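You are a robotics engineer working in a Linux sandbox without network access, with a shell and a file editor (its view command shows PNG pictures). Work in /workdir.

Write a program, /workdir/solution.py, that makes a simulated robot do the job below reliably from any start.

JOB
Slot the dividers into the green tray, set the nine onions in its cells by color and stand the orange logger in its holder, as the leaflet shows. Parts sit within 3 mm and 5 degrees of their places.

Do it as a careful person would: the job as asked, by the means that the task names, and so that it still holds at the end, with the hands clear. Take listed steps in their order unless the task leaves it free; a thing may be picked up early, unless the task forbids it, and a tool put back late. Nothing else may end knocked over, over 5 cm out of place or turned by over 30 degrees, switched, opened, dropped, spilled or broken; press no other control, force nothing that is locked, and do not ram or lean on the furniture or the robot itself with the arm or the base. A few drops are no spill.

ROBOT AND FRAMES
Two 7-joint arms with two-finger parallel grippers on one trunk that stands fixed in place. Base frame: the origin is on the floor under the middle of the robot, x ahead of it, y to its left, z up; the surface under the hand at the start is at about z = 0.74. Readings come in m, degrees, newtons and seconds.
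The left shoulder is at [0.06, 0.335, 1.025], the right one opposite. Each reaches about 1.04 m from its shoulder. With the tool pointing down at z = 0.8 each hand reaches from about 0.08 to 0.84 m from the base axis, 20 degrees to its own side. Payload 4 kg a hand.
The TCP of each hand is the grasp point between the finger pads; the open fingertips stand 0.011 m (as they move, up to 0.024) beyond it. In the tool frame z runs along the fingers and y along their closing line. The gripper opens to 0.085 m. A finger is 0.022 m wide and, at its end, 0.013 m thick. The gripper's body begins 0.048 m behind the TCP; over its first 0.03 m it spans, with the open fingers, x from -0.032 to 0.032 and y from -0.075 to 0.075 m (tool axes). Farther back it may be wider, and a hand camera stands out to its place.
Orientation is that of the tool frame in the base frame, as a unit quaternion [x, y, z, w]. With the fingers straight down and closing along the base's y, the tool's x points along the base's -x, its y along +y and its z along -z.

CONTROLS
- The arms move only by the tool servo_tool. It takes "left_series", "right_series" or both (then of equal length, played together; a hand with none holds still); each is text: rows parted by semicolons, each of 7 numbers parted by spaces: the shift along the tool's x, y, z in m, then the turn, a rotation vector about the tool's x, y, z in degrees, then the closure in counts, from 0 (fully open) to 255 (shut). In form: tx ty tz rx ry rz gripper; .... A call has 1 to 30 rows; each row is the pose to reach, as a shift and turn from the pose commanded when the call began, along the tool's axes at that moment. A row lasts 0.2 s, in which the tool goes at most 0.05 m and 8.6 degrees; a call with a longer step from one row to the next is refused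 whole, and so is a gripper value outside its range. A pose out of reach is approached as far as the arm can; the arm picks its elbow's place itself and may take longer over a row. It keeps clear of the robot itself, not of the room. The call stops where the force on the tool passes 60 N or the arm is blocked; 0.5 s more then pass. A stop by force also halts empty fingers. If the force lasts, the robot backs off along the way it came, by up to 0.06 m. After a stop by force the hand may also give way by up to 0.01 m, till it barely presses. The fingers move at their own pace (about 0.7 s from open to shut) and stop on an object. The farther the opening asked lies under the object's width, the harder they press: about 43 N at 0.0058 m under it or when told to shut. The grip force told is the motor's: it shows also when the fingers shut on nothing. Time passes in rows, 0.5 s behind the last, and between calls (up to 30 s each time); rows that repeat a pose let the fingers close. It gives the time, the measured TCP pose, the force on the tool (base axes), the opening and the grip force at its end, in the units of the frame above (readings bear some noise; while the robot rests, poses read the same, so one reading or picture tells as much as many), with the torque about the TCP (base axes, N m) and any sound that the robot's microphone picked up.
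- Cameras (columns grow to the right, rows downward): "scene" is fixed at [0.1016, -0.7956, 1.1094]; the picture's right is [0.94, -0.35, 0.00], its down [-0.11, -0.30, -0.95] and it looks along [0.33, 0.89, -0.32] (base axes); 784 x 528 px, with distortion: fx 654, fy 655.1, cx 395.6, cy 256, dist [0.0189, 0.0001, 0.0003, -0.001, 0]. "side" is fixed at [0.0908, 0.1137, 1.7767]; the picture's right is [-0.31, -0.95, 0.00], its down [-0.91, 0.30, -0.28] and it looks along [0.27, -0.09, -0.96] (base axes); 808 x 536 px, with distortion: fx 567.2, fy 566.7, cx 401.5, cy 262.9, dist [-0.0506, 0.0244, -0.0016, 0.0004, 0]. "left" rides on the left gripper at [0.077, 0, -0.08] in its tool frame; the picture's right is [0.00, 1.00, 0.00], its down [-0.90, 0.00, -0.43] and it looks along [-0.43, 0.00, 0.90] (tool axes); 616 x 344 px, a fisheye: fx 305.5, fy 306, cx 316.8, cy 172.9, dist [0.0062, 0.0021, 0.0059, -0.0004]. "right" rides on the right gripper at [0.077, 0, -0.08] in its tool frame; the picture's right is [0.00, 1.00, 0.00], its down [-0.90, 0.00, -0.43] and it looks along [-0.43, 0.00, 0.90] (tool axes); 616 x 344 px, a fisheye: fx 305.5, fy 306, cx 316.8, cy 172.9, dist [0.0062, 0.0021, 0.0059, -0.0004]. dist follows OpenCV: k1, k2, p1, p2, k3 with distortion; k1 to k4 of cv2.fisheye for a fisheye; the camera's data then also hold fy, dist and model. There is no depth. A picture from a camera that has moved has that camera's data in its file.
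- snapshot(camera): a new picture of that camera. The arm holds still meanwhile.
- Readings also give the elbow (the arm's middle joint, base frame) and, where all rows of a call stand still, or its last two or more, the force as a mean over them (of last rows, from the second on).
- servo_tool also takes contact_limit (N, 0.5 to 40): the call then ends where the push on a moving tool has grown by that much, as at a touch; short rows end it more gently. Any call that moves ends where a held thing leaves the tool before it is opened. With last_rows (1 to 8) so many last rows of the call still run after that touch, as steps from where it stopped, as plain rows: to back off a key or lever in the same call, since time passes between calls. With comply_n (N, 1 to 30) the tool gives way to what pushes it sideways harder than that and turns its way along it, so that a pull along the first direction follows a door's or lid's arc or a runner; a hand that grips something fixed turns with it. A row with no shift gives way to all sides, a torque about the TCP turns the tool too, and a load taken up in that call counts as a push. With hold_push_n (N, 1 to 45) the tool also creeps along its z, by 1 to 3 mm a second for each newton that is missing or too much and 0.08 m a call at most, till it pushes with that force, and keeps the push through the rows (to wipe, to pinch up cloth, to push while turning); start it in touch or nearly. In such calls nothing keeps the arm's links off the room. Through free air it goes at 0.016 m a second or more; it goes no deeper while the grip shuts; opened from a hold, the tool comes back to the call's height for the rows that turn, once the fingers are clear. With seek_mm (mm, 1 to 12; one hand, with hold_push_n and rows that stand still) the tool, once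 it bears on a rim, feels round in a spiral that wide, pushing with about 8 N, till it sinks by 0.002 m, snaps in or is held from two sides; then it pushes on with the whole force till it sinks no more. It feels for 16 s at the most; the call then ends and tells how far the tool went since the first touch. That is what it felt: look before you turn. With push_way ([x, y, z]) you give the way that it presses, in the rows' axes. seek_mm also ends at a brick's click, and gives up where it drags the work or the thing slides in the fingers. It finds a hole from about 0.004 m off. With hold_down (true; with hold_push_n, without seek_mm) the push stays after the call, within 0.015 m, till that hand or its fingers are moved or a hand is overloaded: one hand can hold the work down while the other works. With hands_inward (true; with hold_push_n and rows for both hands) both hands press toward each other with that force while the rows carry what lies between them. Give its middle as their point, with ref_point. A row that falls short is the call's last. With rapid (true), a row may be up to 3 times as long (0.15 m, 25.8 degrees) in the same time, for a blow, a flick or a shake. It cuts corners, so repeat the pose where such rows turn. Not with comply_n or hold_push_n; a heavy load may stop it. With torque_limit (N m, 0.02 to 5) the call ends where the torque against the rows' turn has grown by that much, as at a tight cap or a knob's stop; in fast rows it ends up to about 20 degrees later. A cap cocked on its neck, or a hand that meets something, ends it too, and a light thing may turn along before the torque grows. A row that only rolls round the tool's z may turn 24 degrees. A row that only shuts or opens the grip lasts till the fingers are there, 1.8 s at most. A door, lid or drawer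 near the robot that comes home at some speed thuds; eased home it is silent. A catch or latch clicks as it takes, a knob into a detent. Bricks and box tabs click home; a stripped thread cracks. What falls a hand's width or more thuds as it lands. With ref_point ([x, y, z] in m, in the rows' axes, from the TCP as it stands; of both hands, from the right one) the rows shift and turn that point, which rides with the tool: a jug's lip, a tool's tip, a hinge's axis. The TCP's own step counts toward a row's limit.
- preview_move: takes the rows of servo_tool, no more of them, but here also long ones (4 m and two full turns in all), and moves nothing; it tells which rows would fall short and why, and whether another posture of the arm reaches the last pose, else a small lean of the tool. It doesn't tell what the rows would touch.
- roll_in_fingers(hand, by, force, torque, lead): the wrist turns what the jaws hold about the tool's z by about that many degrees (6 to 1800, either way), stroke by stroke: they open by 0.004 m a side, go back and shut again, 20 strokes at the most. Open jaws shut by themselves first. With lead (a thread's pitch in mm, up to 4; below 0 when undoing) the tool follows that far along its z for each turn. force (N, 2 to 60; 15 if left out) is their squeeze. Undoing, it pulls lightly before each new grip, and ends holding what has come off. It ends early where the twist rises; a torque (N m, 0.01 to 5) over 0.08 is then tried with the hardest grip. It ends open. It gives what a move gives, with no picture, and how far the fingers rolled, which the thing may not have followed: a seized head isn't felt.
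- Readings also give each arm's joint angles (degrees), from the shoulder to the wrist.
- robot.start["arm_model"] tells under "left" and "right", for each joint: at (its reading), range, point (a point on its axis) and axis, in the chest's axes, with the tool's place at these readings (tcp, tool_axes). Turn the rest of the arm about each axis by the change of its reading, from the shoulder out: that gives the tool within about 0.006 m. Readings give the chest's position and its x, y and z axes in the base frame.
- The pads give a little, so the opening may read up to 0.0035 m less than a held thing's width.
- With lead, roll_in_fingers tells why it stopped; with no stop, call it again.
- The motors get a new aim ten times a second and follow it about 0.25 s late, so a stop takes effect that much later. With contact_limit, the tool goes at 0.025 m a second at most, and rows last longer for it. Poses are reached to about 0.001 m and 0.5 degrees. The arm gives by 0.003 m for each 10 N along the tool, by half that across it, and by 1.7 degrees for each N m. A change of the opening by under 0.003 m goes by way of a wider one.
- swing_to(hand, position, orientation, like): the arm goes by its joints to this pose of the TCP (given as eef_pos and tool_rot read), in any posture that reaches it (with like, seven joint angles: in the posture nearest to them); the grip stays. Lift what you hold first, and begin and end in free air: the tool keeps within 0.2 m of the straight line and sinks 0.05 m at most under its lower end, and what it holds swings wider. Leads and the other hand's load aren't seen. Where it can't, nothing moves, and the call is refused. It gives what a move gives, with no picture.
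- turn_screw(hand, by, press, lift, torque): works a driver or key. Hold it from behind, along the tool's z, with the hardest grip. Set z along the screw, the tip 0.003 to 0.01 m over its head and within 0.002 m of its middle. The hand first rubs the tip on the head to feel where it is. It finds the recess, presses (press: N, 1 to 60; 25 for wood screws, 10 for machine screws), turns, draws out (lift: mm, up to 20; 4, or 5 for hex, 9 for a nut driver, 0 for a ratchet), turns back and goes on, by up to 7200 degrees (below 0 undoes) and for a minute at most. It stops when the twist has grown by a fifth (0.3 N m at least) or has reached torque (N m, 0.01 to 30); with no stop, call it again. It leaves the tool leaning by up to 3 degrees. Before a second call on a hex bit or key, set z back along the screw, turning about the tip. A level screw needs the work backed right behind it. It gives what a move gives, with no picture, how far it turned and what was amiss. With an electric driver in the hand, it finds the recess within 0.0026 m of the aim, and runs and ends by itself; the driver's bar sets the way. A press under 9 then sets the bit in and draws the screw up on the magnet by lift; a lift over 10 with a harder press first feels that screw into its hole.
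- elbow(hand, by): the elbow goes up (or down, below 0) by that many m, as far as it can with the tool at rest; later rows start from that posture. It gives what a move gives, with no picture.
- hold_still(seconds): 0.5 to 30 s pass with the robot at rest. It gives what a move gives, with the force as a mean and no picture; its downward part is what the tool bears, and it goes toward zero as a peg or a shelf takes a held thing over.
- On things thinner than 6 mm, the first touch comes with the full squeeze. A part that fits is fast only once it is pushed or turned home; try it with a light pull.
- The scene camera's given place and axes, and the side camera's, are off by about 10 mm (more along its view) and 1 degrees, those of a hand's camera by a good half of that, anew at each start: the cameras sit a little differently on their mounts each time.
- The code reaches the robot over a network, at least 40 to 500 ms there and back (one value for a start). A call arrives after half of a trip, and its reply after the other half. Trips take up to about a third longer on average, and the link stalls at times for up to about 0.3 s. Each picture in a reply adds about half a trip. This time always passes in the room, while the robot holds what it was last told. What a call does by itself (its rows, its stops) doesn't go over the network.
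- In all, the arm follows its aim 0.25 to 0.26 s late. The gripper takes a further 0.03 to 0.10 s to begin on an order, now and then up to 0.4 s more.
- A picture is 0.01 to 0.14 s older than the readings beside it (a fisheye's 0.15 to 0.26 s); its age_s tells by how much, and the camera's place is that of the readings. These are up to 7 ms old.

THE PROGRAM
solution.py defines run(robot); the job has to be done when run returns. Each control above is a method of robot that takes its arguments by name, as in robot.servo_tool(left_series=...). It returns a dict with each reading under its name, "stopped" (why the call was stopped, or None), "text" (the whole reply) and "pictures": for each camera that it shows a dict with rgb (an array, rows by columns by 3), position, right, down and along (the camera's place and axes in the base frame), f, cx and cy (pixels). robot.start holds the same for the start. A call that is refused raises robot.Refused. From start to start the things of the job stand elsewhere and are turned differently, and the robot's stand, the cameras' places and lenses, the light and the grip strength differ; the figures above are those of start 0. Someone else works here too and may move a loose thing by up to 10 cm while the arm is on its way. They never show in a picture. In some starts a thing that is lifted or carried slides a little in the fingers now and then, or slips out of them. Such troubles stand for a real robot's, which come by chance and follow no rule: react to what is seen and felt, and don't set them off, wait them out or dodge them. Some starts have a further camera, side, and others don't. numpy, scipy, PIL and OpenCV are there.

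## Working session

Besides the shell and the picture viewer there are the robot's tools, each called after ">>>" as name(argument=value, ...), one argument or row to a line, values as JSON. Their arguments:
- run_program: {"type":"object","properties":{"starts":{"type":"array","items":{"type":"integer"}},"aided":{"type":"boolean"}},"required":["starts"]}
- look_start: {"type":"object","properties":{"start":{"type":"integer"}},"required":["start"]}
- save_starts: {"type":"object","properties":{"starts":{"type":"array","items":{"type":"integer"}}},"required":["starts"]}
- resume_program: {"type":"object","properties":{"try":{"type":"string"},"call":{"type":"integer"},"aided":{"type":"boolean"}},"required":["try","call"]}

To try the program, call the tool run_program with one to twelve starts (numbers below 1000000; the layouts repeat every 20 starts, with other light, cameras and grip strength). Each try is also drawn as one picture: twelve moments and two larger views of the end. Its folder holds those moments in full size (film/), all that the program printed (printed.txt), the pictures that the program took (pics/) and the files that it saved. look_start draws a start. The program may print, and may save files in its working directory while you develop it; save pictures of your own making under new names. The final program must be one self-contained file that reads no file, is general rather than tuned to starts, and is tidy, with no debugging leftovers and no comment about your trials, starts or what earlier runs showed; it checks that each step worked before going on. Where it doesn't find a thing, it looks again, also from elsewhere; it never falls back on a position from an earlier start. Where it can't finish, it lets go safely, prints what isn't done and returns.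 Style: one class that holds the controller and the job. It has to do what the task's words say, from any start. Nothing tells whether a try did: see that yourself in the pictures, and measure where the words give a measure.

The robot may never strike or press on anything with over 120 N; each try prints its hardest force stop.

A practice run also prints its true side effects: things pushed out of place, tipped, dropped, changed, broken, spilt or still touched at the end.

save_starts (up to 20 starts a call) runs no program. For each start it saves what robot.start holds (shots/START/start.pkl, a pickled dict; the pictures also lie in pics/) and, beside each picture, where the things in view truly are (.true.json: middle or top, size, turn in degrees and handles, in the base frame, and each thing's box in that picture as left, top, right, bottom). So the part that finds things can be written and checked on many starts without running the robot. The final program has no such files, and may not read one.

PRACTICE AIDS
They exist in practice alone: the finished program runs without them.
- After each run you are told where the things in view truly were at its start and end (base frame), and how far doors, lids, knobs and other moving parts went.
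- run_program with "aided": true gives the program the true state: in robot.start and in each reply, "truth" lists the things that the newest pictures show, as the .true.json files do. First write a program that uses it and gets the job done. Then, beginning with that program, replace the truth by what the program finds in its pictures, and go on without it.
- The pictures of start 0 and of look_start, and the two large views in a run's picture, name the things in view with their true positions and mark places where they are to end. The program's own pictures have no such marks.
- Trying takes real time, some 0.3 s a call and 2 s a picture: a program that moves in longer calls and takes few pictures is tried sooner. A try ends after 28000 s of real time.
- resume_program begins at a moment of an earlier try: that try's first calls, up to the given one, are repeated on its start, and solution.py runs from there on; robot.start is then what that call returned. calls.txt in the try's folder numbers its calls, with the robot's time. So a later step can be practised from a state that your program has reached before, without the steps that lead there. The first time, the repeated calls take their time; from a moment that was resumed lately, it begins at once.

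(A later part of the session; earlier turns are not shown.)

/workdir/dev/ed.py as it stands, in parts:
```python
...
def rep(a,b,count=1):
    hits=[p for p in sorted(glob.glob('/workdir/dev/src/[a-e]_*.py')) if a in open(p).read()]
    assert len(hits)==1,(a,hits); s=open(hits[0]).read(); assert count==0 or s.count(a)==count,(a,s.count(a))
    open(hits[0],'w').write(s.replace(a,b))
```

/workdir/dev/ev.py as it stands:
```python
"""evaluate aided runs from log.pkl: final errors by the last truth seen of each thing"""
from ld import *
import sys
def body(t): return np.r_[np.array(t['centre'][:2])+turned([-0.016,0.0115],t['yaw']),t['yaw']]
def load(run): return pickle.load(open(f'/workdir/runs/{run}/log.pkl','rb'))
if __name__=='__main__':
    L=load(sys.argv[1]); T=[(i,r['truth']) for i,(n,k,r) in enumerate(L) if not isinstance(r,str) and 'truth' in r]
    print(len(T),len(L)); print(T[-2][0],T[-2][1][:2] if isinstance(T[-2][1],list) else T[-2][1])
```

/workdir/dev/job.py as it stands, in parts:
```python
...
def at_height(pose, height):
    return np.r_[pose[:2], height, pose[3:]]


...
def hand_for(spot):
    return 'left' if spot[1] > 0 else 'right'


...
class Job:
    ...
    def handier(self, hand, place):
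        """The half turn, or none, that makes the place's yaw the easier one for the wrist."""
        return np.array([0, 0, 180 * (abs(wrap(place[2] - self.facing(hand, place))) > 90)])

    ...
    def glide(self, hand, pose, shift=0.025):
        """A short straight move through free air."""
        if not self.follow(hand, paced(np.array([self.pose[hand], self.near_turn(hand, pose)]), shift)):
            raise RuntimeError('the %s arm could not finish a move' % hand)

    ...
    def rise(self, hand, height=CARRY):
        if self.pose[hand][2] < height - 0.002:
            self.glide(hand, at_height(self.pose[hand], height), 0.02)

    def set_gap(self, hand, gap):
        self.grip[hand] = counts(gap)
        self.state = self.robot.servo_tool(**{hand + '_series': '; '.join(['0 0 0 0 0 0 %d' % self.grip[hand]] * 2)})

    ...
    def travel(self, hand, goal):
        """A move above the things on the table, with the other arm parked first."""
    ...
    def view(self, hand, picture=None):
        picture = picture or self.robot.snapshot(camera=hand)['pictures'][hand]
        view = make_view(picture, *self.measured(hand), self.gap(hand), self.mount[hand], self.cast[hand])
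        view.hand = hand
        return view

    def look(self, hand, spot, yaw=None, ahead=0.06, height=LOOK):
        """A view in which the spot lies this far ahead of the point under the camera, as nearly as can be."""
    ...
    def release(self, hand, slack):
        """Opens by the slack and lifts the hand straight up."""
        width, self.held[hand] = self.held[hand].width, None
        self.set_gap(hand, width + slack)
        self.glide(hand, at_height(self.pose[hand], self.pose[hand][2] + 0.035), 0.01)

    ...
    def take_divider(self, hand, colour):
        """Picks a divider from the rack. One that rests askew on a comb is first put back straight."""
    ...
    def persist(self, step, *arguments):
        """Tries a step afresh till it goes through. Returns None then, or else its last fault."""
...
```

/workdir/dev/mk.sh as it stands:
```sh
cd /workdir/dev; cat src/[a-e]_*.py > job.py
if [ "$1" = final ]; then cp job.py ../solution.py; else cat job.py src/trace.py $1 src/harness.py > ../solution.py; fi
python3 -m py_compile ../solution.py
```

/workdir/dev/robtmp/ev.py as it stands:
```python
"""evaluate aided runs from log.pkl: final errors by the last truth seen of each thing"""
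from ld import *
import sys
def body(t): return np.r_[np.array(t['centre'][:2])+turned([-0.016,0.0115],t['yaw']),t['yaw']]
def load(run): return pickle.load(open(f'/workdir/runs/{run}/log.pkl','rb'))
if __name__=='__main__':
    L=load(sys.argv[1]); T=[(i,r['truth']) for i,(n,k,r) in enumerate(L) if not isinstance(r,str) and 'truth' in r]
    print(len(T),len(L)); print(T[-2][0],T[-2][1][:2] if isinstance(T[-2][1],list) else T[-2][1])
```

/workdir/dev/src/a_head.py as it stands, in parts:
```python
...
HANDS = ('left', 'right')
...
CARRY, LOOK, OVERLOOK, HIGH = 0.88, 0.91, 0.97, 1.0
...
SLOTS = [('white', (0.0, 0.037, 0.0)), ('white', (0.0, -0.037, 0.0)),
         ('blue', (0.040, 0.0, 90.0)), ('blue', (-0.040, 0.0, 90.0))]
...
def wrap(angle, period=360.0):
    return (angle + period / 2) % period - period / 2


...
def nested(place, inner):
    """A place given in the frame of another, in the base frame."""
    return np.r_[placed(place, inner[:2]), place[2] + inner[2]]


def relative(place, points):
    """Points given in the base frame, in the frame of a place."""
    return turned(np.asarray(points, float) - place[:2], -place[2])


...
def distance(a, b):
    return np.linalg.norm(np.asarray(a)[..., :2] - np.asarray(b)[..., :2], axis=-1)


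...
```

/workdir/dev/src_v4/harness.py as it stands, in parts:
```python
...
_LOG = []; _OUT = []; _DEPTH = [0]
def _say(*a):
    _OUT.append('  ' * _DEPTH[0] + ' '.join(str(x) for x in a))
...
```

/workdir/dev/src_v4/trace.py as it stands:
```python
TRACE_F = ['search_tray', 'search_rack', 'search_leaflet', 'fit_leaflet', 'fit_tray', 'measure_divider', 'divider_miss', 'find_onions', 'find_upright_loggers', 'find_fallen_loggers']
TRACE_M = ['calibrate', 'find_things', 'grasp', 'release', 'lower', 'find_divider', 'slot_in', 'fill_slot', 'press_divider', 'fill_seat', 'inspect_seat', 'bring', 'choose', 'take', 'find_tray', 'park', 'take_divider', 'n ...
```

```bash
cd /workdir/dev; cat src/b_vision.py
```

```text
def make_view(picture, tcp, tool, gap, mount, cast):
    """A hand camera's picture with the fingers masked out, balanced on the table, whose colour is about the cast."""
    frame = Rotation.from_matrix(np.c_[picture['right'], picture['down'], picture['along']]).as_matrix()
    view = SimpleNamespace(tcp=tcp, frame=frame, dist=np.array(picture['dist']),
                           focal=np.array([picture['f'], picture['fy']]),
                           centre=np.array([picture['cx'], picture['cy']]))
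    aim(view, mount)
    rgb = picture['rgb'].astype(np.float32)
    pixels = grid(np.arange(rgb.shape[1]), np.arange(rgb.shape[0]))
    view.usable = (np.linalg.norm((pixels - view.centre) / view.focal, axis=-1) < 1.08).astype(np.float32)
    view.usable[:2] = view.usable[-2:] = view.usable[:, :2] = view.usable[:, -2:] = 0
    for side in (-1, 1):
        finger = [(x * half, side * (gap / 2 + y), fingertip(gap) - back)
                  for half, back, ys in ((0.012, -0.002, (-0.002, 0.010)), (0.012, 0.025, (0, 0.016)),
                                         (0.017, 0.052, (-0.008, 0.034 - 0.2 * gap)))
                  for x in (-1, 1) for y in ys]
        hull = cv2.convexHull(project(view, tcp + np.array(finger) @ tool.T).astype(np.int32))
        cv2.fillConvexPoly(view.usable, hull, 0)
        cv2.polylines(view.usable, [hull], True, 0, 9)
    table = raised(grid(np.arange(0.22, 0.8, 0.008), np.arange(-0.7, 0.7, 0.008)), TABLE)
    greys = sample(rgb, project(view, table))[sees(view, table)] / cast
    greys = greys[(np.ptp(greys, axis=1) < 0.14 * greys.max(1)) & (greys.max(1) > 0.45)]
    view.rgb = rgb / (cast * (np.median(greys, 0) if len(greys) > 30 else 1)).astype(np.float32)
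    view.light = view.rgb.mean(-1)
    view.hue, view.saturation = tint(cv2.GaussianBlur(view.rgb, (0, 0), 0.8))
    return view


def aim(view, mount):
    """Sets the camera's pose from its mount: a shift from the TCP and a turn, in its own axes."""
    view.eye = view.tcp + view.frame @ mount[:3]
    view.axes = view.frame @ Rotation.from_rotvec(mount[3:]).as_matrix()


def project(view, points):
    local = (points - view.eye) @ view.axes
    off_axis = np.hypot(local[..., 0], local[..., 1]) + 1e-12
    angle = np.minimum(np.arctan2(off_axis, local[..., 2]), 1.5)
    bent = angle * np.polyval(np.r_[view.dist[::-1], 1], angle ** 2)
    return view.centre + view.focal * local[..., :2] * (bent / off_axis)[..., None]


def sight_lines(view, pixels):
    flat = (np.asarray(pixels, float) - view.centre) / view.focal
    angle = bent = np.linalg.norm(flat, axis=-1, keepdims=True)
    for _ in range(4):
        angle = bent / np.polyval(np.r_[view.dist[::-1], 1], angle ** 2)
    return np.concatenate([unit(flat) * np.sin(angle), np.cos(angle)], -1) @ view.axes.T


def to_plane(view, pixels, height):
    """Where the lines of sight through these pixels meet a level plane."""
    lines = sight_lines(view, pixels)
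    return view.eye + lines * (height - view.eye[2]) / np.minimum(lines[..., 2:], -0.05)


def sample(image, pixels):
    """The image's values at these pixels, and zero outside it."""
    flat = pixels.reshape(-1, 1, 2).astype(np.float32)
    parts = [cv2.remap(image, flat[k:k + 30000], None, cv2.INTER_LINEAR) for k in range(0, len(flat), 30000)]
    return np.concatenate(parts).reshape(pixels.shape[:-1] + image.shape[2:])


def sees(view, points):
    return sample(view.usable, project(view, points)) > 0.99


def tint(rgb):
    level = rgb.mean(-1) + 0.02
    a, b = (rgb[..., 0] - rgb[..., 1]) / level, (rgb[..., 1] - rgb[..., 2]) / level
    return np.degrees(np.arctan2(b, a)), np.hypot(a, b)


def coloured(view, colour):
    """1 where the picture has this colour, else 0; for 'light' its brightness, for 'edge' its contrast."""
    if colour == 'light':
        return view.light
    if colour == 'edge':
        smooth = cv2.GaussianBlur(view.rgb, (0, 0), 1.2)
        return np.tanh(np.linalg.norm(cv2.morphologyEx(smooth, cv2.MORPH_GRADIENT, np.ones((3, 3))), axis=-1) / 0.15)
    if colour == 'white':
        return ((view.saturation < 0.18) & (view.light > 0.7)).astype(np.float32)
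    hue, tolerance, least = COLOURS[colour]
    return ((abs(wrap(view.hue - hue)) < tolerance) & (view.saturation > least)).astype(np.float32)


def share(view, colour, points):
    """The share of the visible ones among these points that has the colour."""
    visible = sees(view, points)
    return (sample(coloured(view, colour), project(view, points)) * visible).sum(-1) / np.maximum(visible.sum(-1), 1)


def patch(x, y, half_x, half_y):
    xs, ys = (np.linspace(-half, half, 1 + int(half / 0.0019)) * (half > 0) for half in (half_x, half_y))
    return grid(x + xs, y + ys).reshape(-1, 2)


def border(half_x, half_y, half_width):
    return np.concatenate([patch(side * half_x, 0, half_width, half_y) for side in (-1, 1)]
                          + [patch(0, side * half_y, half_x, half_width) for side in (-1, 1)])


def match(views, pattern, yaws, middle=TABLE_MIDDLE, span=(0.5, 0.85), cell=0.004):
    """The best place and score of a pattern, whose parts are (colour, height, points, weight)."""
    spots = grid(*(np.arange(-half, half, cell) for half in span)) + middle
    layers = {}
    for colour, height, _, _ in pattern:
        if (colour, height) not in layers:
            votes, count = 0, 0
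            for view in views:
                pixels = project(view, raised(spots, height))
                votes = votes + sample(coloured(view, colour) * view.usable, pixels)
                count = count + sample(view.usable, pixels)
            layers[colour, height] = votes / np.maximum(count, 1)
    reach = int(max(np.linalg.norm(part[2], axis=1).max() for part in pattern) / cell) + 2
    best = (None, -np.inf)
    for yaw in yaws:
        kernels = {key: np.zeros((2 * reach + 1, 2 * reach + 1), np.float32) for key in layers}
        for colour, height, points, weight in pattern:
            columns, rows = np.round(turned(points, yaw) / cell).astype(int).T + reach
            np.add.at(kernels[colour, height], (rows, columns), weight / len(points))
        score = sum(cv2.filter2D(layers[key], -1, kernels[key], borderType=cv2.BORDER_CONSTANT) for key in layers)
        if score.max() > best[1]:
            best = (np.r_[spots.reshape(-1, 2)[score.argmax()], yaw], float(score.max()))
    return best


def search_tray(views, yaws=range(0, 360, 4)):
    pattern = [('green', 0.765, patch(0, 0, 0.10, 0.09), 0.25),
               ('green', 0.765, border(*(TRAY_HALF - 0.008), 0.006), 0.5),
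               ('green', 0.765, border(*(TRAY_HALF + 0.02), 0.012), -0.6),
               ('yellow', RIM, patch(*LABEL[:2], *(LABEL_HALF - 0.004)), 0.25)]
    place, score = match(views, pattern, yaws)
    return place if score > 0.4 else None


def search_rack(views):
    pattern = [('wood', 0.753, patch(0, 0, 0.068, 0.066), 1.0), ('wood', 0.753, border(0.086, 0.084, 0.01), -1.0),
               ('blue', 0.768, np.concatenate([patch(0, y, 0.107, 0.002) for y in RACK_SLOTS]), 2.0),
               ('blue', 0.768, border(0.125, 0.09, 0.01), -1.0)]
    place, score = match(views, pattern, np.arange(-90, 90, 3))
    return place if score > 0.55 else None


def search_leaflet(views):
    """The middle of the leaflet's foot, with y pointing behind it, found from its printed trays."""
    pattern = []
    for x, slope, _, _ in LEAFLET_ICONS:
        back, height = slope * np.sin(LEAFLET_LEAN), TABLE + slope * np.cos(LEAFLET_LEAN)
        pattern += [('print', height, patch(x, back, 0.028, 0.012), 1 / 9),
                    ('print', height, patch(x + 0.066, back, 0.012, 0.012), -1 / 9)]
    place, score = match(views, pattern, np.arange(-130, -49, 3), np.array([0.7, 0.0]), (0.4, 0.75))
    return fit_leaflet(views, place) if score > 0.25 else None


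def fit_leaflet(views, guess):
    """The leaflet's place at which its printed trays stand out best from the paper round them."""
    inner = np.concatenate([patch(*icon) for icon in LEAFLET_ICONS])[::3]
    outer = np.concatenate([border(half_x + 0.009, half_y + 0.005, 0.004) + (x, slope)
                            for x, slope, half_x, half_y in LEAFLET_ICONS])[::3]
    prints = [cv2.GaussianBlur(coloured(view, 'print') * view.usable, (0, 0), 1.5) for view in views]

    def ink(place, points):
        spots = raised(placed(place, points * [1, np.sin(LEAFLET_LEAN)]), TABLE + points[:, 1] * np.cos(LEAFLET_LEAN))
        pixels = [project(view, spots) for view in views]
        return (sum(sample(image, where).sum() for image, where in zip(prints, pixels))
                / (1 + sum(sample(view.usable, where).sum() for view, where in zip(views, pixels))))

    return minimize(lambda place: ink(place, outer) - ink(place, inner), guess, method='Nelder-Mead',
                    options={'initial_simplex': guess + np.diag([0.015, 0.015, 4, 0])[:, :3], 'maxfev': 120}).x


def hide_leaflet(view, leaflet):
    """Masks the leaflet out of the view, so that its print is not taken for things."""
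    lines = sight_lines(view, grid(np.arange(view.rgb.shape[1]), np.arange(view.rgb.shape[0])))
    normal = np.r_[turned([0, np.cos(LEAFLET_LEAN)], leaflet[2]), -np.sin(LEAFLET_LEAN)]
    lengths = (np.r_[leaflet[:2], TABLE] - view.eye) @ normal / (lines @ normal + 1e-9)
    hits = view.eye + lengths[..., None] * lines
    view.usable[(lengths > 0) & (abs(relative(leaflet, hits[..., :2])[..., 0]) < LEAFLET_HALF_WIDTH)
                & (hits[..., 2] > TABLE) & (hits[..., 2] < LEAFLET_TOP)] = 0


def strongest_step(image, pixels, normals, window, signed=True):
    """Along each normal, the offset of the steepest fall (or change) of the image, and its size."""
    offsets = np.arange(-window - 3, window + 3.01, 0.25)
    profiles = sample(image, pixels[:, None] + offsets[:, None] * normals[:, None])
    slope = -4 * gaussian_filter1d(profiles, 3.5, axis=1, order=1)
    slope = slope if signed else np.linalg.norm(slope, axis=-1)
    rows, peak = np.arange(len(slope)), slope[:, 12:-12].argmax(1) + 12
    before, top, after = (slope[rows, peak + k] for k in (-1, 0, 1))
    return offsets[peak] + 0.25 * np.clip((before - after) / (2 * (before - 2 * top + after) - 1e-9), -1, 1), top


def tray_outline(view, tray):
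    """Points of the tray's silhouette, with the wall's direction and normal at each."""
    outward = np.repeat([(1, 0), (-1, 0), (0, 1), (0, -1)], 40, axis=0)
    along = abs(outward[:, ::-1])
    points = placed(tray, (outward + along * np.tile(np.linspace(-0.92, 0.92, 40), 4)[:, None]) * TRAY_HALF)
    outward, along = raised(turned(outward, tray[2]), 0), raised(turned(along, tray[2]), 0)
    facing = ((view.eye - raised(points, 0)) * outward).sum(1) > 0
    points = raised(points, np.where(facing, TABLE, RIM))
    grazing = unit(np.cross(along, view.eye - points))
    grazing *= np.sign((grazing * (outward + [0, 0, 0.01])).sum(1))[:, None]
    rounding = 0.001 * (grazing - outward - np.where(facing, -1, 1)[:, None] * [0, 0, 1])
    return points + rounding, along, outward, facing


def tray_edges(view, tray, window):
    """Where the green ends near the expected silhouette: which points, their pixels and normals."""
    points, along, outward, facing = tray_outline(view, tray)
    pixels = project(view, points)
    normals = unit(project(view, points + 0.001 * along) - pixels)[:, ::-1] * [1, -1]
    normals *= np.sign(((project(view, points + 0.001 * outward) - pixels) * normals).sum(1))[:, None]
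    green = view.rgb[..., 1] - view.rgb[..., 0]
    found = pixels + strongest_step(green, pixels, normals, window)[0][:, None] * normals
    inside, outside = found - 3 * normals, found + 3 * normals
    good = ((sample(green, inside) > 0.08) & (abs(sample(green, outside)) < 0.07)
            & (sample(view.light, outside) > 0.4)
            & (sample(view.usable, inside) > 0.99) & (sample(view.usable, outside) > 0.99))
    return np.flatnonzero(good), found[good], normals[good], np.where(facing, 0.3, 1.0)[good]


def fit_tray(views, tray, mount=None):
    """Fits the tray's place to its silhouette, and with it the camera's mount if one is given.

    Returns the place and the mount, or None where too little of the silhouette agrees.
    """
    def misfits(values):
        if mount is not None:
            for view in views:
                aim(view, mount + values[3:] * [1e-3, 1e-3, 1e-3, 2e-3, 2e-3, 2e-3])
        place = tray + values[:3] * [1e-3, 1e-3, 0.3]
        return [((project(view, tray_outline(view, place)[0][index]) - found) * normals).sum(1) * weight
                for view, (index, found, normals, weight) in zip(views, edges)]

    values = np.zeros(3 if mount is None else 9)
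    for window in (22, 12, 5, 3):
        edges = [tray_edges(view, tray + values[:3] * [1e-3, 1e-3, 0.3], window) for view in views]
        values = least_squares(lambda v: np.concatenate(misfits(v) + [0.02 * v[:3], 0.1 * v[3:]]), values,
                               loss='soft_l1', f_scale=0.3).x
    agreeing = [index[abs(misfit) < 0.9] for (index, *_), misfit in zip(edges, misfits(values))]
    place = tray + values[:3] * [1e-3, 1e-3, 0.3]
    outside = raised(placed(place, border(*(TRAY_HALF + 0.015), 0.004)), RIM)
    for view, index, edge in zip(views, agreeing, edges):
        walls = np.bincount(index // 40, minlength=4)
        if (min(walls[:2].sum(), walls[2:].sum()) < 10 or len(index) < 0.7 * len(edge[0])
                or share(view, 'green', outside) > 0.15):
            return None
    return place, None if mount is None else mount + values[3:] * [1e-3, 1e-3, 1e-3, 2e-3, 2e-3, 2e-3]


def locate_tray(views, guess):
    """The tray's place, whether it is still at the guess or has been moved, or None."""
    fit = fit_tray(views, guess)
    if fit is None or distance(fit[0], guess) > 0.012 or abs(fit[0][2] - guess[2]) > 4:
        rough = search_tray(views, guess[2] + np.arange(-60, 61, 4))
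        fit = None if rough is None else fit_tray(views, rough)
    return None if fit is None else fit[0]


def measure_divider(view, guess, colour):
    """The place of a divider that stands in the rack near the guess, found from its top edge, or None."""
    signal = view.light if colour == 'white' else view.rgb[..., 2] - view.rgb[..., 0]
    half, top = DIVIDER_LENGTH[colour] / 2, RACK_FLOOR + DIVIDER_HEIGHT

    def ridge(points):
        across = turned([0, 1], guess[2])
        strips = [np.mean([sample(signal, project(view, raised(points + (offset + k) * across, top)))
                           for k in (-0.0008, 0, 0.0008)], 0) for offset in (0, -0.0045, 0.0045)]
        return strips[0] - np.maximum(strips[1], strips[2]), strips[0] - (strips[1] + strips[2]) / 2

    along = np.linspace(-0.75, 0.75, 40) * half
    lines = grid(np.arange(-0.012, 0.0121, 0.0004), np.arange(-0.12, 0.121, 0.004)).reshape(-1, 2)
    points = np.stack(np.broadcast_arrays(along, lines[:, :1] + lines[:, 1:] * along), -1)
    strength = np.tanh(ridge(placed(guess, points))[0] / 0.25).mean(1)
    offset, slope = lines[strength.argmax()]
    line = np.r_[placed(guess, [0, offset]), guess[2] + np.degrees(np.arctan(slope))]
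    if strength.max() < 0.25 or share(view, colour, raised(placed(line, raised(along[:, None], 0)), top)) < 0.7:
        return None
    step = 0.0002
    along = np.arange(-half - 0.05, half + 0.05, step)
    points = placed(line, raised(along[:, None], 0))
    profile = ridge(points)[1]
    present = np.clip(profile / max(np.percentile(profile[abs(along) < half], 30), 0.03), -0.2, 1)
    count = round(2 * half / step)
    start = np.convolve(present - 0.5, np.ones(count), 'valid').argmax()
    rise = gaussian_filter1d(profile, 4, order=1)
    ends = []
    for index, sign in ((start, 1), (start + count, -1)):
        near = np.arange(max(index - 20, 0), min(index + 21, len(along)))
        ends.append(near[(sign * rise[near]).argmax()])
    if not sees(view, raised(points[ends], top)).all():
        return None
    weights = np.linalg.norm(raised(points[ends], top) - view.eye, axis=1) ** -4.0
    return nested(line, [np.average(along[ends] + [half, -half], weights=weights), 0, 0])


def divider_miss(view, slot, colour):
    """How far a divider's ends are off the height of the rim, seen from aside; infinite if it is not in the slot."""
    far_edge = -0.002 * np.sign(relative(slot, view.eye[:2])[1])
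    lifts, misses = np.arange(-0.02, 0.036, 0.0004), []
    for end in (-0.075, 0.075):
        edge, top = (raised(placed(slot, patch(end, y, 0.015, 0)), RIM) for y in (far_edge, 0))
        blueness = sample(view.rgb, project(view, edge + lifts[:, None, None] * UP))[..., 2].mean(1)
        lift = lifts[gaussian_filter1d(blueness, 3, order=1).argmin()]
        present = any(share(view, colour, top + (lift - depth) * UP) > 0.5 for depth in (0, 0.012))
        misses.append(abs(lift) if present else np.inf)
    return max(misses)


def search_fallen_divider(view, colour):
    """The middle, yaw and pitch of what looks most like a divider lying flat, and its score."""
    half_x, half_y, found = DIVIDER_LENGTH[colour] / 2, DIVIDER_HEIGHT / 2, []
    face = patch(0, 0, half_x - 0.008, half_y - 0.007)
    for height in np.array([TABLE, RACK_TOP, RIM]) + DIVIDER_THICKNESS:
        pattern = [(colour, height, face, 1.0), ('edge', height, face, -1.0),
                   ('edge', height, border(half_x, half_y, 0), 1.0)]
        place, score = match([view], pattern, np.arange(0, 180, 2), view.eye[:2], (0.36, 0.36), 0.002)
        found.append((np.r_[place[:2], height, place[2], 0], score))
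    return max(found, key=lambda option: option[1])


def fit_fallen_divider(views, guess, colour):
    """The pose of a lying divider's upper face and the side (1 for left) that its top edge is on, or None."""
    def on_face(values, points):
        scaled = points * [DIVIDER_LENGTH[colour] / 2, values[5]]
        return values[:3] + scaled @ tool_axes(*values[3:5])[:, :2].T

    def misfits(values):
        return np.concatenate([((project(view, on_face(values, outline)) - found) * normals).sum(1)[good]
                               for view, found, normals, good in edges])

    outline = np.concatenate([grid(np.linspace(-0.9, 0.9, 20), [-1, 1]).reshape(-1, 2),
                              grid([-1, 1], np.linspace(-0.5, 0.5, 4)).reshape(-1, 2)])
    outward, values = np.trunc(outline), np.r_[guess, DIVIDER_HEIGHT / 2]
    for window in (10, 6, 3, 2):
        edges = []
        for view in views:
            pixels = project(view, on_face(values, outline))
            normals = unit(project(view, on_face(values, outline + 0.01 * outward)) - pixels)
            offsets, size = strongest_step(view.rgb, pixels, normals, window, signed=False)
            found = pixels + offsets[:, None] * normals
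            edges.append((view, found, normals, (sample(view.usable, found) > 0.99) & (size > 0.01)))
        fit = least_squares(lambda v: np.r_[misfits(v), v[4] / 20, (v[5] - DIVIDER_HEIGHT / 2) / 0.001], values,
                            loss='cauchy', f_scale=0.7, x_scale=[0.001, 0.001, 0.001, 0.5, 0.5, 0.001])
        values = fit.x
    along = (NOTCH_OFFSET[colour] + np.arange(-0.012, 0.0121, 0.001)) / DIVIDER_LENGTH[colour] * 2
    strips = np.array([[raised(end * along[:, None], side * 0.55) for end in (-1, 1)] for side in (-1, 1)])
    shades = sample(views[0].rgb, project(views[0], on_face(values, strips)))
    notches = np.linalg.norm(shades - np.median(shades, 2, keepdims=True), axis=-1).max(2).min(1)
    if (abs(fit.fun) < 1.2).sum() < 0.7 * len(outline) * len(views) or notches.max() < 0.05 + 2 * notches.min():
        return None
    return SimpleNamespace(pose=values[:5], top=(-1, 1)[notches.argmax()] * NOTCH_WAY[colour])


def ball_rim(view, centres, radius, count):
    """Pixels on the silhouettes of balls, with their outward normals."""
    sight = unit(centres - view.eye)
    first = unit(np.cross(sight, view.axes[:, 1]))
    angles = np.arange(count)[:, None] * 2 * np.pi / count
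    spokes = np.cos(angles) * first[..., None, :] + np.sin(angles) * np.cross(sight, first)[..., None, :]
    sine = np.clip(radius / np.linalg.norm(centres - view.eye, axis=-1), -1, 1)[..., None, None]
    rim = centres[..., None, :] + radius * (np.sqrt(1 - sine ** 2) * spokes - sine * sight[..., None, :])
    pixels = project(view, rim)
    return pixels, unit(pixels - pixels.mean(-2, keepdims=True))


def roundness(view, centres, blur):
    """For each centre, how well an onion's silhouette there lies on the picture's edges (0 to 1)."""
    smooth = cv2.GaussianBlur(view.rgb, (0, 0), blur)
    dx, dy = (cv2.Sobel(smooth, -1, *order) * blur / 8 for order in ((1, 0), (0, 1)))
    tensor = np.dstack([(dx * dx - dy * dy).sum(-1), 2 * (dx * dy).sum(-1)])
    tensor /= (dx * dx + dy * dy).sum(-1)[..., None] + 0.018 ** 2
    pixels, normals = ball_rim(view, centres, ONION_RADIUS, 24)
    doubled = np.stack([normals[..., 0] ** 2 - normals[..., 1] ** 2, 2 * normals[..., 0] * normals[..., 1]], -1)
    usable = sample(view.usable, pixels)
    return ((sample(tensor, pixels) * doubled).sum(-1) * usable).sum(-1) / np.maximum(usable.sum(-1), 21)


def fit_onion(view, guess, level):
    """The onion that lies on this level near the guess, or None."""
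    height = level + ONION_WAIST

    def rim(values):
        return ball_rim(view, np.r_[values[:2], height], values[2], 48)

    values = np.r_[guess, ONION_RADIUS]
    scale = view.focal[0] / np.linalg.norm(np.r_[guess, height] - view.eye)
    for window in (0.005, 0.003, 0.002):
        pixels, normals = rim(values)
        offsets, size = strongest_step(view.rgb, pixels, normals, max(2, round(window * scale)), signed=False)
        found = pixels + offsets[:, None] * normals
        good = (sample(view.usable, found) > 0.99) & (size > 0.015)
        if good.sum() < 26:
            return None
        fit = least_squares(lambda v: np.r_[((rim(v)[0] - found) * normals).sum(1)[good] / scale,
                                            2 * (v[2] - ONION_RADIUS)],
                            values, loss='cauchy', f_scale=0.0005, x_scale=0.001)
        values = fit.x
    if (abs(fit.fun) < 0.0012).sum() < 26 or abs(values[2] - ONION_RADIUS) > 0.003:
        return None
    centre = np.r_[values[:2], height]
    skin = np.concatenate([ball_rim(view, centre, part * values[2], 24)[0] for part in (0.4, 0.6, 0.8)])
    skin = skin[sample(view.usable, skin) > 0.99]
    for colour in ('red', 'brown', 'white'):
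        if sample(coloured(view, colour), skin).mean() > 0.7:
            return thing_at(colour + ' onion', values[:2], level, values[2])
    return None


def find_onions(view, level):
    """The onions within the view's steep part; level tells how high the ground is at a spot."""
    height = TABLE + ONION_WAIST
    span = 1.25 * (view.eye[2] - height)
    axis = np.arange(-span, span, 0.003)
    spots = grid(axis, axis) + view.eye[:2]
    levels = level(spots)
    centres = raised(spots, levels + ONION_WAIST)
    wanted = sees(view, centres) & (distance(centres, view.eye) < np.where(levels > TABLE, 0.6, 1) * span)
    score = np.zeros(wanted.shape, np.float32)
    score[wanted] = roundness(view, centres[wanted], 1.3)
    peaks = (score == cv2.dilate(score, np.ones((15, 15)))) & (score > 0.42)
    return list(filter(None, (fit_onion(view, *peak) for peak in zip(spots[peaks], levels[peaks]))))


def fit_cap(view, centre):
    """The spot of an upright logger's cap, fitted to the orange round this centre, or None."""
    normals = heading(np.arange(32) * 360 / 32).T
    orange = view.rgb[..., 0] - view.rgb[..., 2]
    scale = view.focal[0] / np.linalg.norm(centre - view.eye)

    def rim(values):
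        ring = values[:2] + values[2] * normals
        rings = [raised(ring, centre[2] + end * (CAP_HEIGHT / 2 - 0.001)) for end in (-1, 1)]
        pixels = project(view, np.concatenate(rings))
        return pixels[(pixels @ normals.T).argmax(0)]

    values = np.r_[centre[:2], LOGGER_RADIUS]
    for window in (0.006, 0.003, 0.002):
        pixels = rim(values)
        offsets, size = strongest_step(orange, pixels, normals, max(2, round(window * scale)))
        found = pixels + offsets[:, None] * normals
        good = (sample(view.usable, found) > 0.99) & (size > 0.05)
        if good.sum() < 22:
            return None
        fit = least_squares(lambda v: ((rim(v) - found) * normals).sum(1)[good] / scale, values,
                            loss='cauchy', f_scale=0.0005, x_scale=0.001)
        values = fit.x
    if (abs(fit.fun) < 0.0012).sum() < 22 or abs(values[2] - LOGGER_RADIUS) > 0.0015:
        return None
    return values[:2]


def find_upright_loggers(view, level):
    """What looks like the upright logger: a green dot amid an orange cap."""
    redness = cv2.GaussianBlur(view.rgb[..., 0] - view.rgb[..., 1], (0, 0), 0.8)
    around = cv2.morphologyEx(redness, cv2.MORPH_CLOSE, cv2.getStructuringElement(cv2.MORPH_ELLIPSE, (13, 13)))
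    dip = (around - redness) * view.usable
    for dot in np.argwhere((dip == cv2.dilate(dip, np.ones((9, 9)))) & (around > 0.15) & (dip > 0.4 * around)):
        ground = level(to_plane(view, dot[::-1], TABLE + LOGGER_HEIGHT)[:2])
        top = to_plane(view, dot[::-1], ground + LOGGER_HEIGHT)
        if share(view, 'orange', top + raised(0.007 * heading(np.arange(0, 360, 30)).T, 0)) > 0.9:
            spot = fit_cap(view, top - CAP_HEIGHT / 2 * UP)
            if spot is not None and distance(spot, top) < 0.003:
                return [thing_at('logger', spot, ground)]
    return []


def find_fallen_loggers(view, level):
    """What looks like the logger on its side: an orange cap and a bright body between its shadows."""
    axis, found = TABLE + LOGGER_RADIUS, []
    pattern = [('orange', axis, patch(0, 0, 0.012, 0.011), 1.0), ('orange', axis, border(0.018, 0.017, 0.002), -1.0),
               ('light', axis, patch(-0.029, 0, 0.012, 0.008), 2.0)]
    pattern += [('light', axis, patch(-0.029, side * 0.015, 0.012, 0), -1.0) for side in (-1, 1)]
    mask = cv2.morphologyEx(coloured(view, 'orange') * view.usable, cv2.MORPH_CLOSE, np.ones((5, 5)))
    _, _, stats, middles = cv2.connectedComponentsWithStats(mask.astype(np.uint8))
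    for spot, pixels in zip(to_plane(view, middles[1:], axis), stats[1:, cv2.CC_STAT_AREA]):
        area = pixels * (np.linalg.norm(spot - view.eye) / view.focal[0]) ** 2
        if 4e-4 < area < 11e-4 and distance(spot, view.eye) < 0.7 * (view.eye[2] - axis) and level(spot[:2]) == TABLE:
            place, score = match([view], pattern, np.arange(0, 360, 5), spot[:2], (0.055, 0.055), 0.001)
            if score > 1.35 and sees(view, raised(placed(place, patch(-0.016, 0, 0.029, 0.016)), axis)).all():
                found.append(thing_at('logger', place[:2], TABLE, lying=place[2]))
    return found
```

```bash
cd /workdir/dev; cat src/c_geom.py; cat src/harness.py src/trace.py; cat x6.py; cat t46.py; cat ed.py; cat t37.py
```

```text
def tool_axes(yaw, pitch):
    """The tool's axes as columns. The camera looks along the yaw, and a pitch tips the fingers that way."""
    angles = np.stack(np.broadcast_arrays(yaw, -np.asarray(pitch)), -1)
    return Rotation.from_euler('ZY', angles, degrees=True).as_matrix() * [-1, 1, -1]


def pose_of(position, axes):
    yaw = bearing(axes[:2, 1]) - 90
    return np.r_[position, yaw, np.degrees(np.arctan2(axes[:2, 2] @ heading(yaw), -axes[2, 2]))]


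def at_height(pose, height):
    return np.r_[pose[:2], height, pose[3:]]


def upright(pose):
    """The pose with no more pitch than the wrist can carry about without flipping over."""
    return np.r_[pose[:4], max(pose[4], min(PITCHES))]


def steps(start, goal, shift, turn=ROW_TURN):
    """Evenly spaced poses after start, up to goal."""
    count = max(np.linalg.norm((goal - start)[:3]) / shift, np.linalg.norm((goal - start)[3:]) / turn, 1)
    return np.linspace(start, goal, int(np.ceil(count - 1e-6)) + 1)[1:]


def paced(path, shift):
    """Rows along a path of poses that start and end gently."""
    moves = np.diff(path, axis=0)
    lengths = np.maximum(np.linalg.norm(moves[:, :3], axis=1) / shift, np.linalg.norm(moves[:, 3:], axis=1) / ROW_TURN)
    marks = np.r_[0, np.cumsum(lengths + 1e-9)]
    count = int(np.ceil(marks[-1])) + 2
    speeds = np.minimum(np.minimum(np.arange(1, count + 1), np.arange(count, 0, -1)) / 2.5, 1)
    times = np.cumsum(speeds) / speeds.sum() * marks[-1]
    return np.stack([np.interp(times, marks, column) for column in path.T], -1)


def box_gap(place, half, points):
    """How far these points are outside a box that stands at the place."""
    beyond = abs(relative(place, points)) - half
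    return np.linalg.norm(np.maximum(beyond, 0), axis=-1) + np.minimum(beyond.max(-1), 0)


def divider_ends(colour):
    """The ends of a held divider, as balls in the tool's axes."""
    return [(end * DIVIDER_LENGTH[colour], 0, 0.02, 0.02) for end in (-0.5, 0.5)]


def hand_for(spot):
    return 'left' if spot[1] > 0 else 'right'


def cheapest(options):
    return min(options, key=lambda option: option.cost)


def counts(gap):
    return int(round(np.clip(255 * (1 - gap / 0.085), 0, 255)))



# ---- development harness ----
import pickle, time, traceback, functools, sys
np.set_printoptions(precision=4, suppress=True, linewidth=250)
_LOG = []; _OUT = []; _DEPTH = [0]
def _say(*a):
    _OUT.append('  ' * _DEPTH[0] + ' '.join(str(x) for x in a))
class _Rec:
    def __init__(s, robot):
        s._r = robot; s.start = robot.start; s.Refused = robot.Refused; _LOG.append(('start', {}, robot.start))
    def __getattr__(s, name):
        f = getattr(s._r, name)
        def call(**kw):
            try: r = f(**kw)
            except s.Refused as e:
                _LOG.append((name, kw, str(e))); _say('REFUSED', name, e); raise
            _LOG.append((name, kw, r)); n = len(_LOG) - 1
            if name == 'snapshot': _say('#%d snap %s' % (n, kw['camera']))
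            else:
                h = kw.get('hand') or ('left' if 'left_series' in kw else 'right')
                if h + '_eef_pos' in r:
                    _say('#%d %s%s t%.0f' % (n, h[0], '' if name == 'servo_tool' else ' ' + name, r['clock']), r[h + '_eef_pos'], 'F', r.get(h + '_mean force', r[h + '_wrist_force']), 'M', r[h + '_moment'], 'gap', r[h + '_finger_gap'], 'J', np.round(r[h + '_joint angles']).astype(int), 'STOP ' + r['stopped'][11:75] if r['stopped'] else '')
            return r
        return call
def _short(x):
    if isinstance(x, SimpleNamespace):
        if hasattr(x, 'rgb'): return 'view'
        if hasattr(x, 'reach'): return '<%s %.4f %.4f z%.3f r%.4f%s>' % (x.name.split()[0], *x.spot, x.level, x.radius, '' if x.lying is None else ' lying%.0f' % x.lying)
        return '{' + ' '.join('%s=%s' % (k, _short(v)) for k, v in vars(x).items() if k != 'balls') + '}'
    if isinstance(x, (list, tuple)): return '[' + ', '.join(str(_short(v)) for v in x[:12]) + ']'
    if isinstance(x, np.ndarray): return str(x) if x.size < 10 else 'array'
    if isinstance(x, (float, np.floating)): return round(float(x), 4)
    if callable(x): return getattr(x, '__name__', 'f')
    return x
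def _trace(f, method):
    @functools.wraps(f)
    def g(*a, **k):
        head = '%s(%s)' % (f.__name__, ', '.join(str(_short(x)) for x in a[method:]))
        if method: _say('>', head)
        _DEPTH[0] += 1
        try: r = f(*a, **k)
        except Exception as e:
            _DEPTH[0] -= 1; _say('!', f.__name__, repr(e)); raise
        _DEPTH[0] -= 1
        if not method: _say('=', head, '->', _short(r))
        elif r is not None and not hasattr(r, 'rgb'): _say('<', f.__name__, _short(r))
        return r
    return g
for _n in TRACE_F:
    if _n in globals(): globals()[_n] = _trace(globals()[_n], 0)
for _n in TRACE_M:
    if hasattr(Job, _n): setattr(Job, _n, _trace(getattr(Job, _n), 1))
def run(robot):
    t = time.time()
    try: (EXPERIMENT if 'EXPERIMENT' in globals() else lambda j: j.run())(Job(_Rec(robot)))
    except BaseException as e:
        _say(traceback.format_exc()); print('CRASH', repr(e)[:200], traceback.format_exc().splitlines()[-4:-2])
    print('calls', len(_LOG), 'secs', round(time.time() - t), 'fails', sorted({l.strip().split('Error(')[-1][:48] for l in _OUT if l.strip().startswith('!')}))
    open('trace.txt', 'w').write('\n'.join(_OUT) + '\n')
    if 'REPLAY' not in globals():
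        def strip(r):
            if isinstance(r, str): return r
            r = dict(r)
            if 'pictures' in r: r['pictures'] = {c: {k: v for k, v in p.items() if k != 'rgb'} | {'sum': int(p['rgb'].sum())} for c, p in r['pictures'].items()}
            return r
        pickle.dump([(n, k, strip(r)) for n, k, r in _LOG], open('log.pkl', 'wb'))
TRACE_F = ['search_tray', 'search_rack', 'search_leaflet', 'fit_leaflet', 'fit_tray', 'measure_divider', 'search_fallen_divider', 'fit_fallen_divider', 'divider_miss', 'find_onions', 'find_upright_loggers', 'find_fallen_loggers']
TRACE_M = ['calibrate', 'find_things', 'grasp', 'release', 'lower', 'find_divider', 'slot_in', 'fill_slot', 'press_divider', 'fill_seat', 'inspect_seat', 'bring', 'choose', 'take', 'find_tray', 'park', 'take_divider', 'nearest_slot', 'put_back', 'retrieve_divider', 'find_fallen_divider', 'drag_clear', 'turn_upright', 'roll', 'grasp_divider']

def EXPERIMENT(j):
    rng = np.random.default_rng(int(abs(j.state['left_eef_pos'][0]) * 1e4))
    def P(*a):
        f = j.persist(*a)
        if f: print('FAULT', a[0].__name__, a[1:] if a[0].__name__ != 'find_things' else '', f)
        return f
    P(j.find_things, [j.view(h, j.state['pictures'][h]) for h in HANDS])
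    if j.rack is None: return
    h = hand_for(j.rack + j.tray)
    def report(tag, o):
        j.set_gap(h, 0.085); j.look(h, o, o[3], 0.1)
        T = [t for t in _LOG[-1][2].get('truth', []) if 'divider' in t['name'] and distance(t['centre'], o) < 0.025]
        print(tag, [(round(t['centre'][2], 3), round(float(wrap(t['yaw'] - o[3], 180)), 1), t['tilt']) for t in T])
        return T and T[0]['tilt'] > 45
    def spoil(colour, local):
        _say('### spoil')
        j.take_divider(h, colour); o = j.held[h].origin
        turn = rng.choice([-1, 1]) * rng.uniform(2.5, 4.5); end = rng.choice([-1, 1])
        side = end * 0.065 * np.sin(np.radians(turn))
        pose = o + np.r_[turned([rng.uniform(-0.006, 0.006), side], o[3]), 0.0105, turn, 0]
        j.travel(h, at_height(pose, CARRY)); j.glide(h, at_height(pose, pose[2] + 0.01), 0.01); j.feel(h, pose, 3)
        j.release(h, 0.006); j.rise(h)
        return report('askew %s %.1f %d' % (colour, turn, end), o)
    def slide(colour, local):
        _say('### slide')
        j.take_divider(h, colour); d = rng.choice([-1, 1]) * rng.uniform(0.004, 0.010)
        j.held[h].offset = j.held[h].offset + [d, 0, 0]; j.insert_divider(h, colour, local)
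        s = nested(j.tray, local); s = s + j.handier(h, s)
        report('slid %s %.1f' % (colour, d * 1e3), np.r_[s[:2], 0, s[2], 0])
    def onrim(colour, local):
        _say('### onrim')
        j.take_divider(h, colour); local = local + j.handier(h, nested(j.tray, local)); j.find_tray(h, local[2], local[:2], 0.11)
        s = nested(nested(j.tray, local), [0.005, 0, 0])
        def pose(z, tilt): return j.near_turn(h, j.holding_at(h, np.r_[s[:2], z], s[2], tilt))
        j.glide(h, pose(RIM + 0.03, 4)); j.feel(h, pose(RIM - 0.002, 4), 3); j.release(h, 0.006); j.rise(h)
        return report('on rim %s' % colour, np.r_[s[:2], 0, s[2], 0])
    kinds = [(spoil, slide, onrim, slide), (onrim, spoil, slide, onrim), (slide, onrim, spoil, spoil)][rng.integers(3)]
    for k, slot in enumerate(SLOTS):
        try:
            if kinds[k](*slot): break
        except RuntimeError as e: print('while spoiling:', e)
        if P(j.fill_slot, *slot): break
    P(j.park)
"""flat divider search on recorded rack views"""
from ev import *
import time
for run in sys.argv[1:]:
    run=os.path.basename(run); out,get=views(run); L=load(run); seen=set()
    for n in out:
        if 'search_rack' not in out[n][3]: continue
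        T=[t for t in L[n][2]['truth'] if 'divider' in t['name'] and t['tilt']>40]; key=(tuple(tuple(t['centre']) for t in T),round(out[n][2][0][2],2))
        if key in seen or (not T and key[1]<0.96 and seen): continue
        seen.add(key); v=get(n)
        for c in ('white','blue'):
            t0=time.time(); g,s=search_fallen_divider(v,c); f=fit_fallen_divider([v],g,c); t=[t for t in T if c in t['name']]
            print(run[-3:],n,c,key[1],'score %.2f'%s,'truth' if t else '-',*([np.round((g[:3]-t[0]['centre'])*1e3),round(wrap(g[3]-t[0]['yaw'],180))] if t else []),'fit',*([np.round((f.pose[:3]-t[0]['centre'])*1e3,1),f.pose[3:].round(1),f.top] if f and t else [bool(f)]),'%.1fs'%(time.time()-t0))
import glob
def rep(a,b,count=1):
    hits=[p for p in sorted(glob.glob('/workdir/dev/src/[a-e]_*.py')) if a in open(p).read()]
    assert len(hits)==1,(a,hits); s=open(hits[0]).read(); assert count==0 or s.count(a)==count,(a,s.count(a))
    open(hits[0],'w').write(s.replace(a,b))
"""sequence of snapshots of a run without trace: call, hand, TCP height and spot"""
from ld import *
import sys
def seq(run):
    d='/workdir/runs/'+run; calls=[l.split() for l in open(d+'/calls.txt')]; snaps=[c for c in calls if c[-1]=='snapshot']
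    pics=sorted((p for p in glob.glob(d+'/pics/*.png') if not os.path.basename(p).startswith('000')),key=lambda p:int(os.path.basename(p).split('_')[0]))
    assert len(pics)==len(snaps),(len(pics),len(snaps))
    return [(int(c[0]),float(c[1]),p) for c,p in zip(snaps,pics)]
if __name__=='__main__':
    run=sys.argv[1]; S=seq(run); print(len(S)); a,b,st=map(int,sys.argv[2:5]); ims=[]
    for n,t,p in S[a:b:st]:
        im=cv2.resize(cv2.imread(p),(176,98),interpolation=cv2.INTER_AREA); cv2.putText(im,'%d'%n,(2,95),0,.42,(0,255,255)); ims.append(im)
    ims+=[ims[0]*0]*(-len(ims)%9)
    cv2.imwrite('../view/a.png',np.vstack([np.hstack(ims[k:k+9]) for k in range(0,len(ims),9)]))
```

```bash
cd /workdir/dev; cat > e11.py <<'EOF'
from ed import rep
rep("if score > 1.2:", "if score > 1.3:")
rep("for window in (10, 6, 3, 2):", "for window in (6, 4, 3, 2):")
EOF
python3 e11.py
ls ../runs | tail -30 | tr '\n' ' '
cat > x7.py <<'EOF'

def EXPERIMENT(j):
    rng = np.random.default_rng(int(abs(j.state['left_eef_pos'][0]) * 1e4))
    def P(*a):
        f = j.persist(*a)
        if f: print('FAULT', a[0].__name__, a[1:] if a[0].__name__ != 'find_things' else '', f)
        return f
    P(j.find_things, [j.view(h, j.state['pictures'][h]) for h in HANDS])
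    if j.rack is None: return
    h = hand_for(j.rack + j.tray)
    def drop(colour, local):
        _say('### drop')
        j.take_divider(h, colour); o = j.held[h].origin
        s = nested(j.tray, local); s = s + j.handier(h, s)
        part = rng.uniform(0.08, 0.45)
        pose = np.r_[o[:2] + part * (s[:2] - o[:2]), rng.uniform(0.85, 0.88), o[3] + part * wrap(s[2] - o[3]) + rng.uniform(-12, 12), o[4]]
        j.travel(h, at_height(pose, CARRY)); j.glide(h, pose)
        j.release(h, 0.02); j.rise(h)
        j.set_gap(h, 0.085); j.look(h, pose, pose[3], 0.1, OVERLOOK)
        T = [t for t in _LOG[-1][2].get('truth', []) if colour + ' divider' in t['name'] and distance(t['centre'], pose) < 0.08]
        print('drop %s %.2f' % (colour, part), [(np.round(relative(j.rack, t['centre'][:2]) * 1e3), round(t['centre'][2], 3), round(float(wrap(t['yaw'] - j.rack[2], 180))), t['tilt']) for t in T if t['tilt'] > 3 or abs(t['centre'][2] - 0.766) > 0.002])
    first = rng.integers(2)
    for k, slot in enumerate(SLOTS):
        try:
            if k % 2 == first: drop(*slot)
        except RuntimeError as e: print('while spoiling:', e)
        if P(j.fill_slot, *slot): break
    P(j.park)
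EOF
sh mk.sh x7.py; for r in ../runs/029_start703 ../runs/029_start707; do python3 t46.py $r; done 2>&1 | tail -30
```

```text
022_start457 022_start480 022_start509 022_start533 022_start554 027_start700 027_start701 027_start702 027_start703 027_start704 027_start705 028_start701 028_start702 028_start703 028_start704 028_start705 028_start706 029_start702 029_start707 029_start708 029_start709 030_start415 030_start533 030_start614 030_start634 030_start641 030_start645 030_start651 030_start653 030_start664 Traceback (most recent call last):
  File "/workdir/dev/t46.py", line 5, in <module>
    run=os.path.basename(run); out,get=views(run); L=load(run); seen=set()
                                       ~~~~~^^^^^
  File "/workdir/dev/ld.py", line 12, in views
    d='/workdir/runs/'+run; lines=open(d+'/trace.txt').read().splitlines()
                                  ~~~~^^^^^^^^^^^^^^^^
FileNotFoundError: [Errno 2] No such file or directory: '/workdir/runs/029_start703/trace.txt'
707 37 white 0.91 score 1.40 - fit False 11.2s
707 37 blue 0.91 score 0.55 - fit False 10.5s
707 91 white 0.91 score 1.70 truth [-0.  1.  2.] 0 fit [-1.2  5.1 19. ] [5.8 8.4] 1 10.0s
707 91 blue 0.91 score 0.72 - fit True 9.4s
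```

```bash
cd /workdir/dev; export OMP_NUM_THREADS=1; python3 t46.py 027_start700 027_start701 027_start702 027_start703 027_start704 027_start705 2>&1 | grep truth; python3 t46.py 028_start701 028_start702 028_start703 028_start704 028_start705 028_start706 2>&1 | grep truth
```

```text
701 90 white 0.91 score 1.80 truth [-1. -0.  2.] 0 fit [-1.  -0.4  1.2] [17.8  0.1] -1 10.3s
701 94 white 0.94 score 1.86 truth [0. 1. 2.] 0 fit [-0.5  0.1  1.9] [17.9  0.2] -1 9.6s
701 98 white 0.97 score 1.86 truth [1. 1. 2.] 0 fit [-0.5  0.2  2.4] [17.9  0.6] -1 9.1s
701 241 white 0.91 score 1.77 truth [2. 1. 2.] 0 fit [1.4 1.1 3.7] [17.8  0.1] -1 9.7s
701 241 blue 0.91 score 1.72 truth [ 1. -0.  2.] 0 fit [-0.3 -0.4  2.4] [13.8  0.3] 1 8.3s
701 245 white 0.94 score 1.86 truth [1. 0. 2.] 0 fit [-0.3 -0.   2.5] [18.   0.6] -1 10.4s
701 245 blue 0.94 score 1.80 truth [ 0. -1.  2.] 0 fit [-0.5 -0.3  0.2] [13.9 -1. ] 1 9.7s
701 249 white 0.97 score 1.85 truth [1. 1. 2.] 0 fit [-0.1 -0.1  2. ] [17.8  0. ] -1 12.0s
701 249 blue 0.97 score 1.80 truth [ 0. -0.  2.] 0 fit [-0.6 -0.3  1.3] [13.9 -0.3] 1 8.9s
702 390 blue 0.91 score 1.80 truth [-1. -0.  2.] 0 fit [-0.9 -0.2  0.8] [39.9 -0.4] -1 8.8s
702 394 blue 0.94 score 1.77 truth [-1.  1.  2.] 0 fit [-0.6 -0.4  1.9] [39.9  0.3] -1 8.4s
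702 398 blue 0.97 score 1.81 truth [0. 0. 2.] 0 fit [-0.4 -0.1  1.8] [39.9  0.4] -1 7.9s
703 90 white 0.91 score 1.83 truth [-1.  1.  2.] 0 fit [-0.3  0.2  2.2] [155.7   0.1] 1 8.7s
703 94 white 0.94 score 1.83 truth [-2.  0.  2.] 0 fit [ 3.  -1.4  6.5] [155.7   0.2] 1 8.9s
703 98 white 0.97 score 1.84 truth [-1. -0.  2.] 0 fit [-0.4 -0.4  2.2] [155.7  -0. ] 1 8.5s
704 203 blue 0.91 score 1.80 truth [1. 0. 2.] 0 fit [-0.3 -0.2  1.3] [17.6 -0.1] -1 6.9s
704 207 blue 0.94 score 1.79 truth [-1. -1.  2.] 0 fit [-0.1 -0.3  1.8] [17.7  0.2] -1 5.8s
704 211 blue 0.97 score 1.79 truth [-1. -0.  2.] 0 fit [-0.3 -0.   2.9] [17.7  0.8] -1 7.1s
705 318 white 0.91 score 1.35 truth [ 3. 93.  0.] -3 fit False 7.6s
705 374 white 0.91 score 1.36 truth [ 1. 96.  0.] -4 fit False 7.9s
705 430 white 0.91 score 1.36 truth [-0. 94.  0.] -2 fit False 7.7s
705 498 white 0.91 score 1.37 truth [-1. 94.  0.] -3 fit False 8.0s
705 556 white 0.94 score 1.55 truth [ -8.  20. -20.] -3 fit False 8.0s
705 562 white 0.97 score 1.66 truth [-2.  9.  0.] -3 fit [ 0.1 -0.   2.9] [ 93.5 -10.2] -1 6.9s
Still running in the background as job /tmp/bash_jobs.1000/9e2712834b49 (pid 7145).
```

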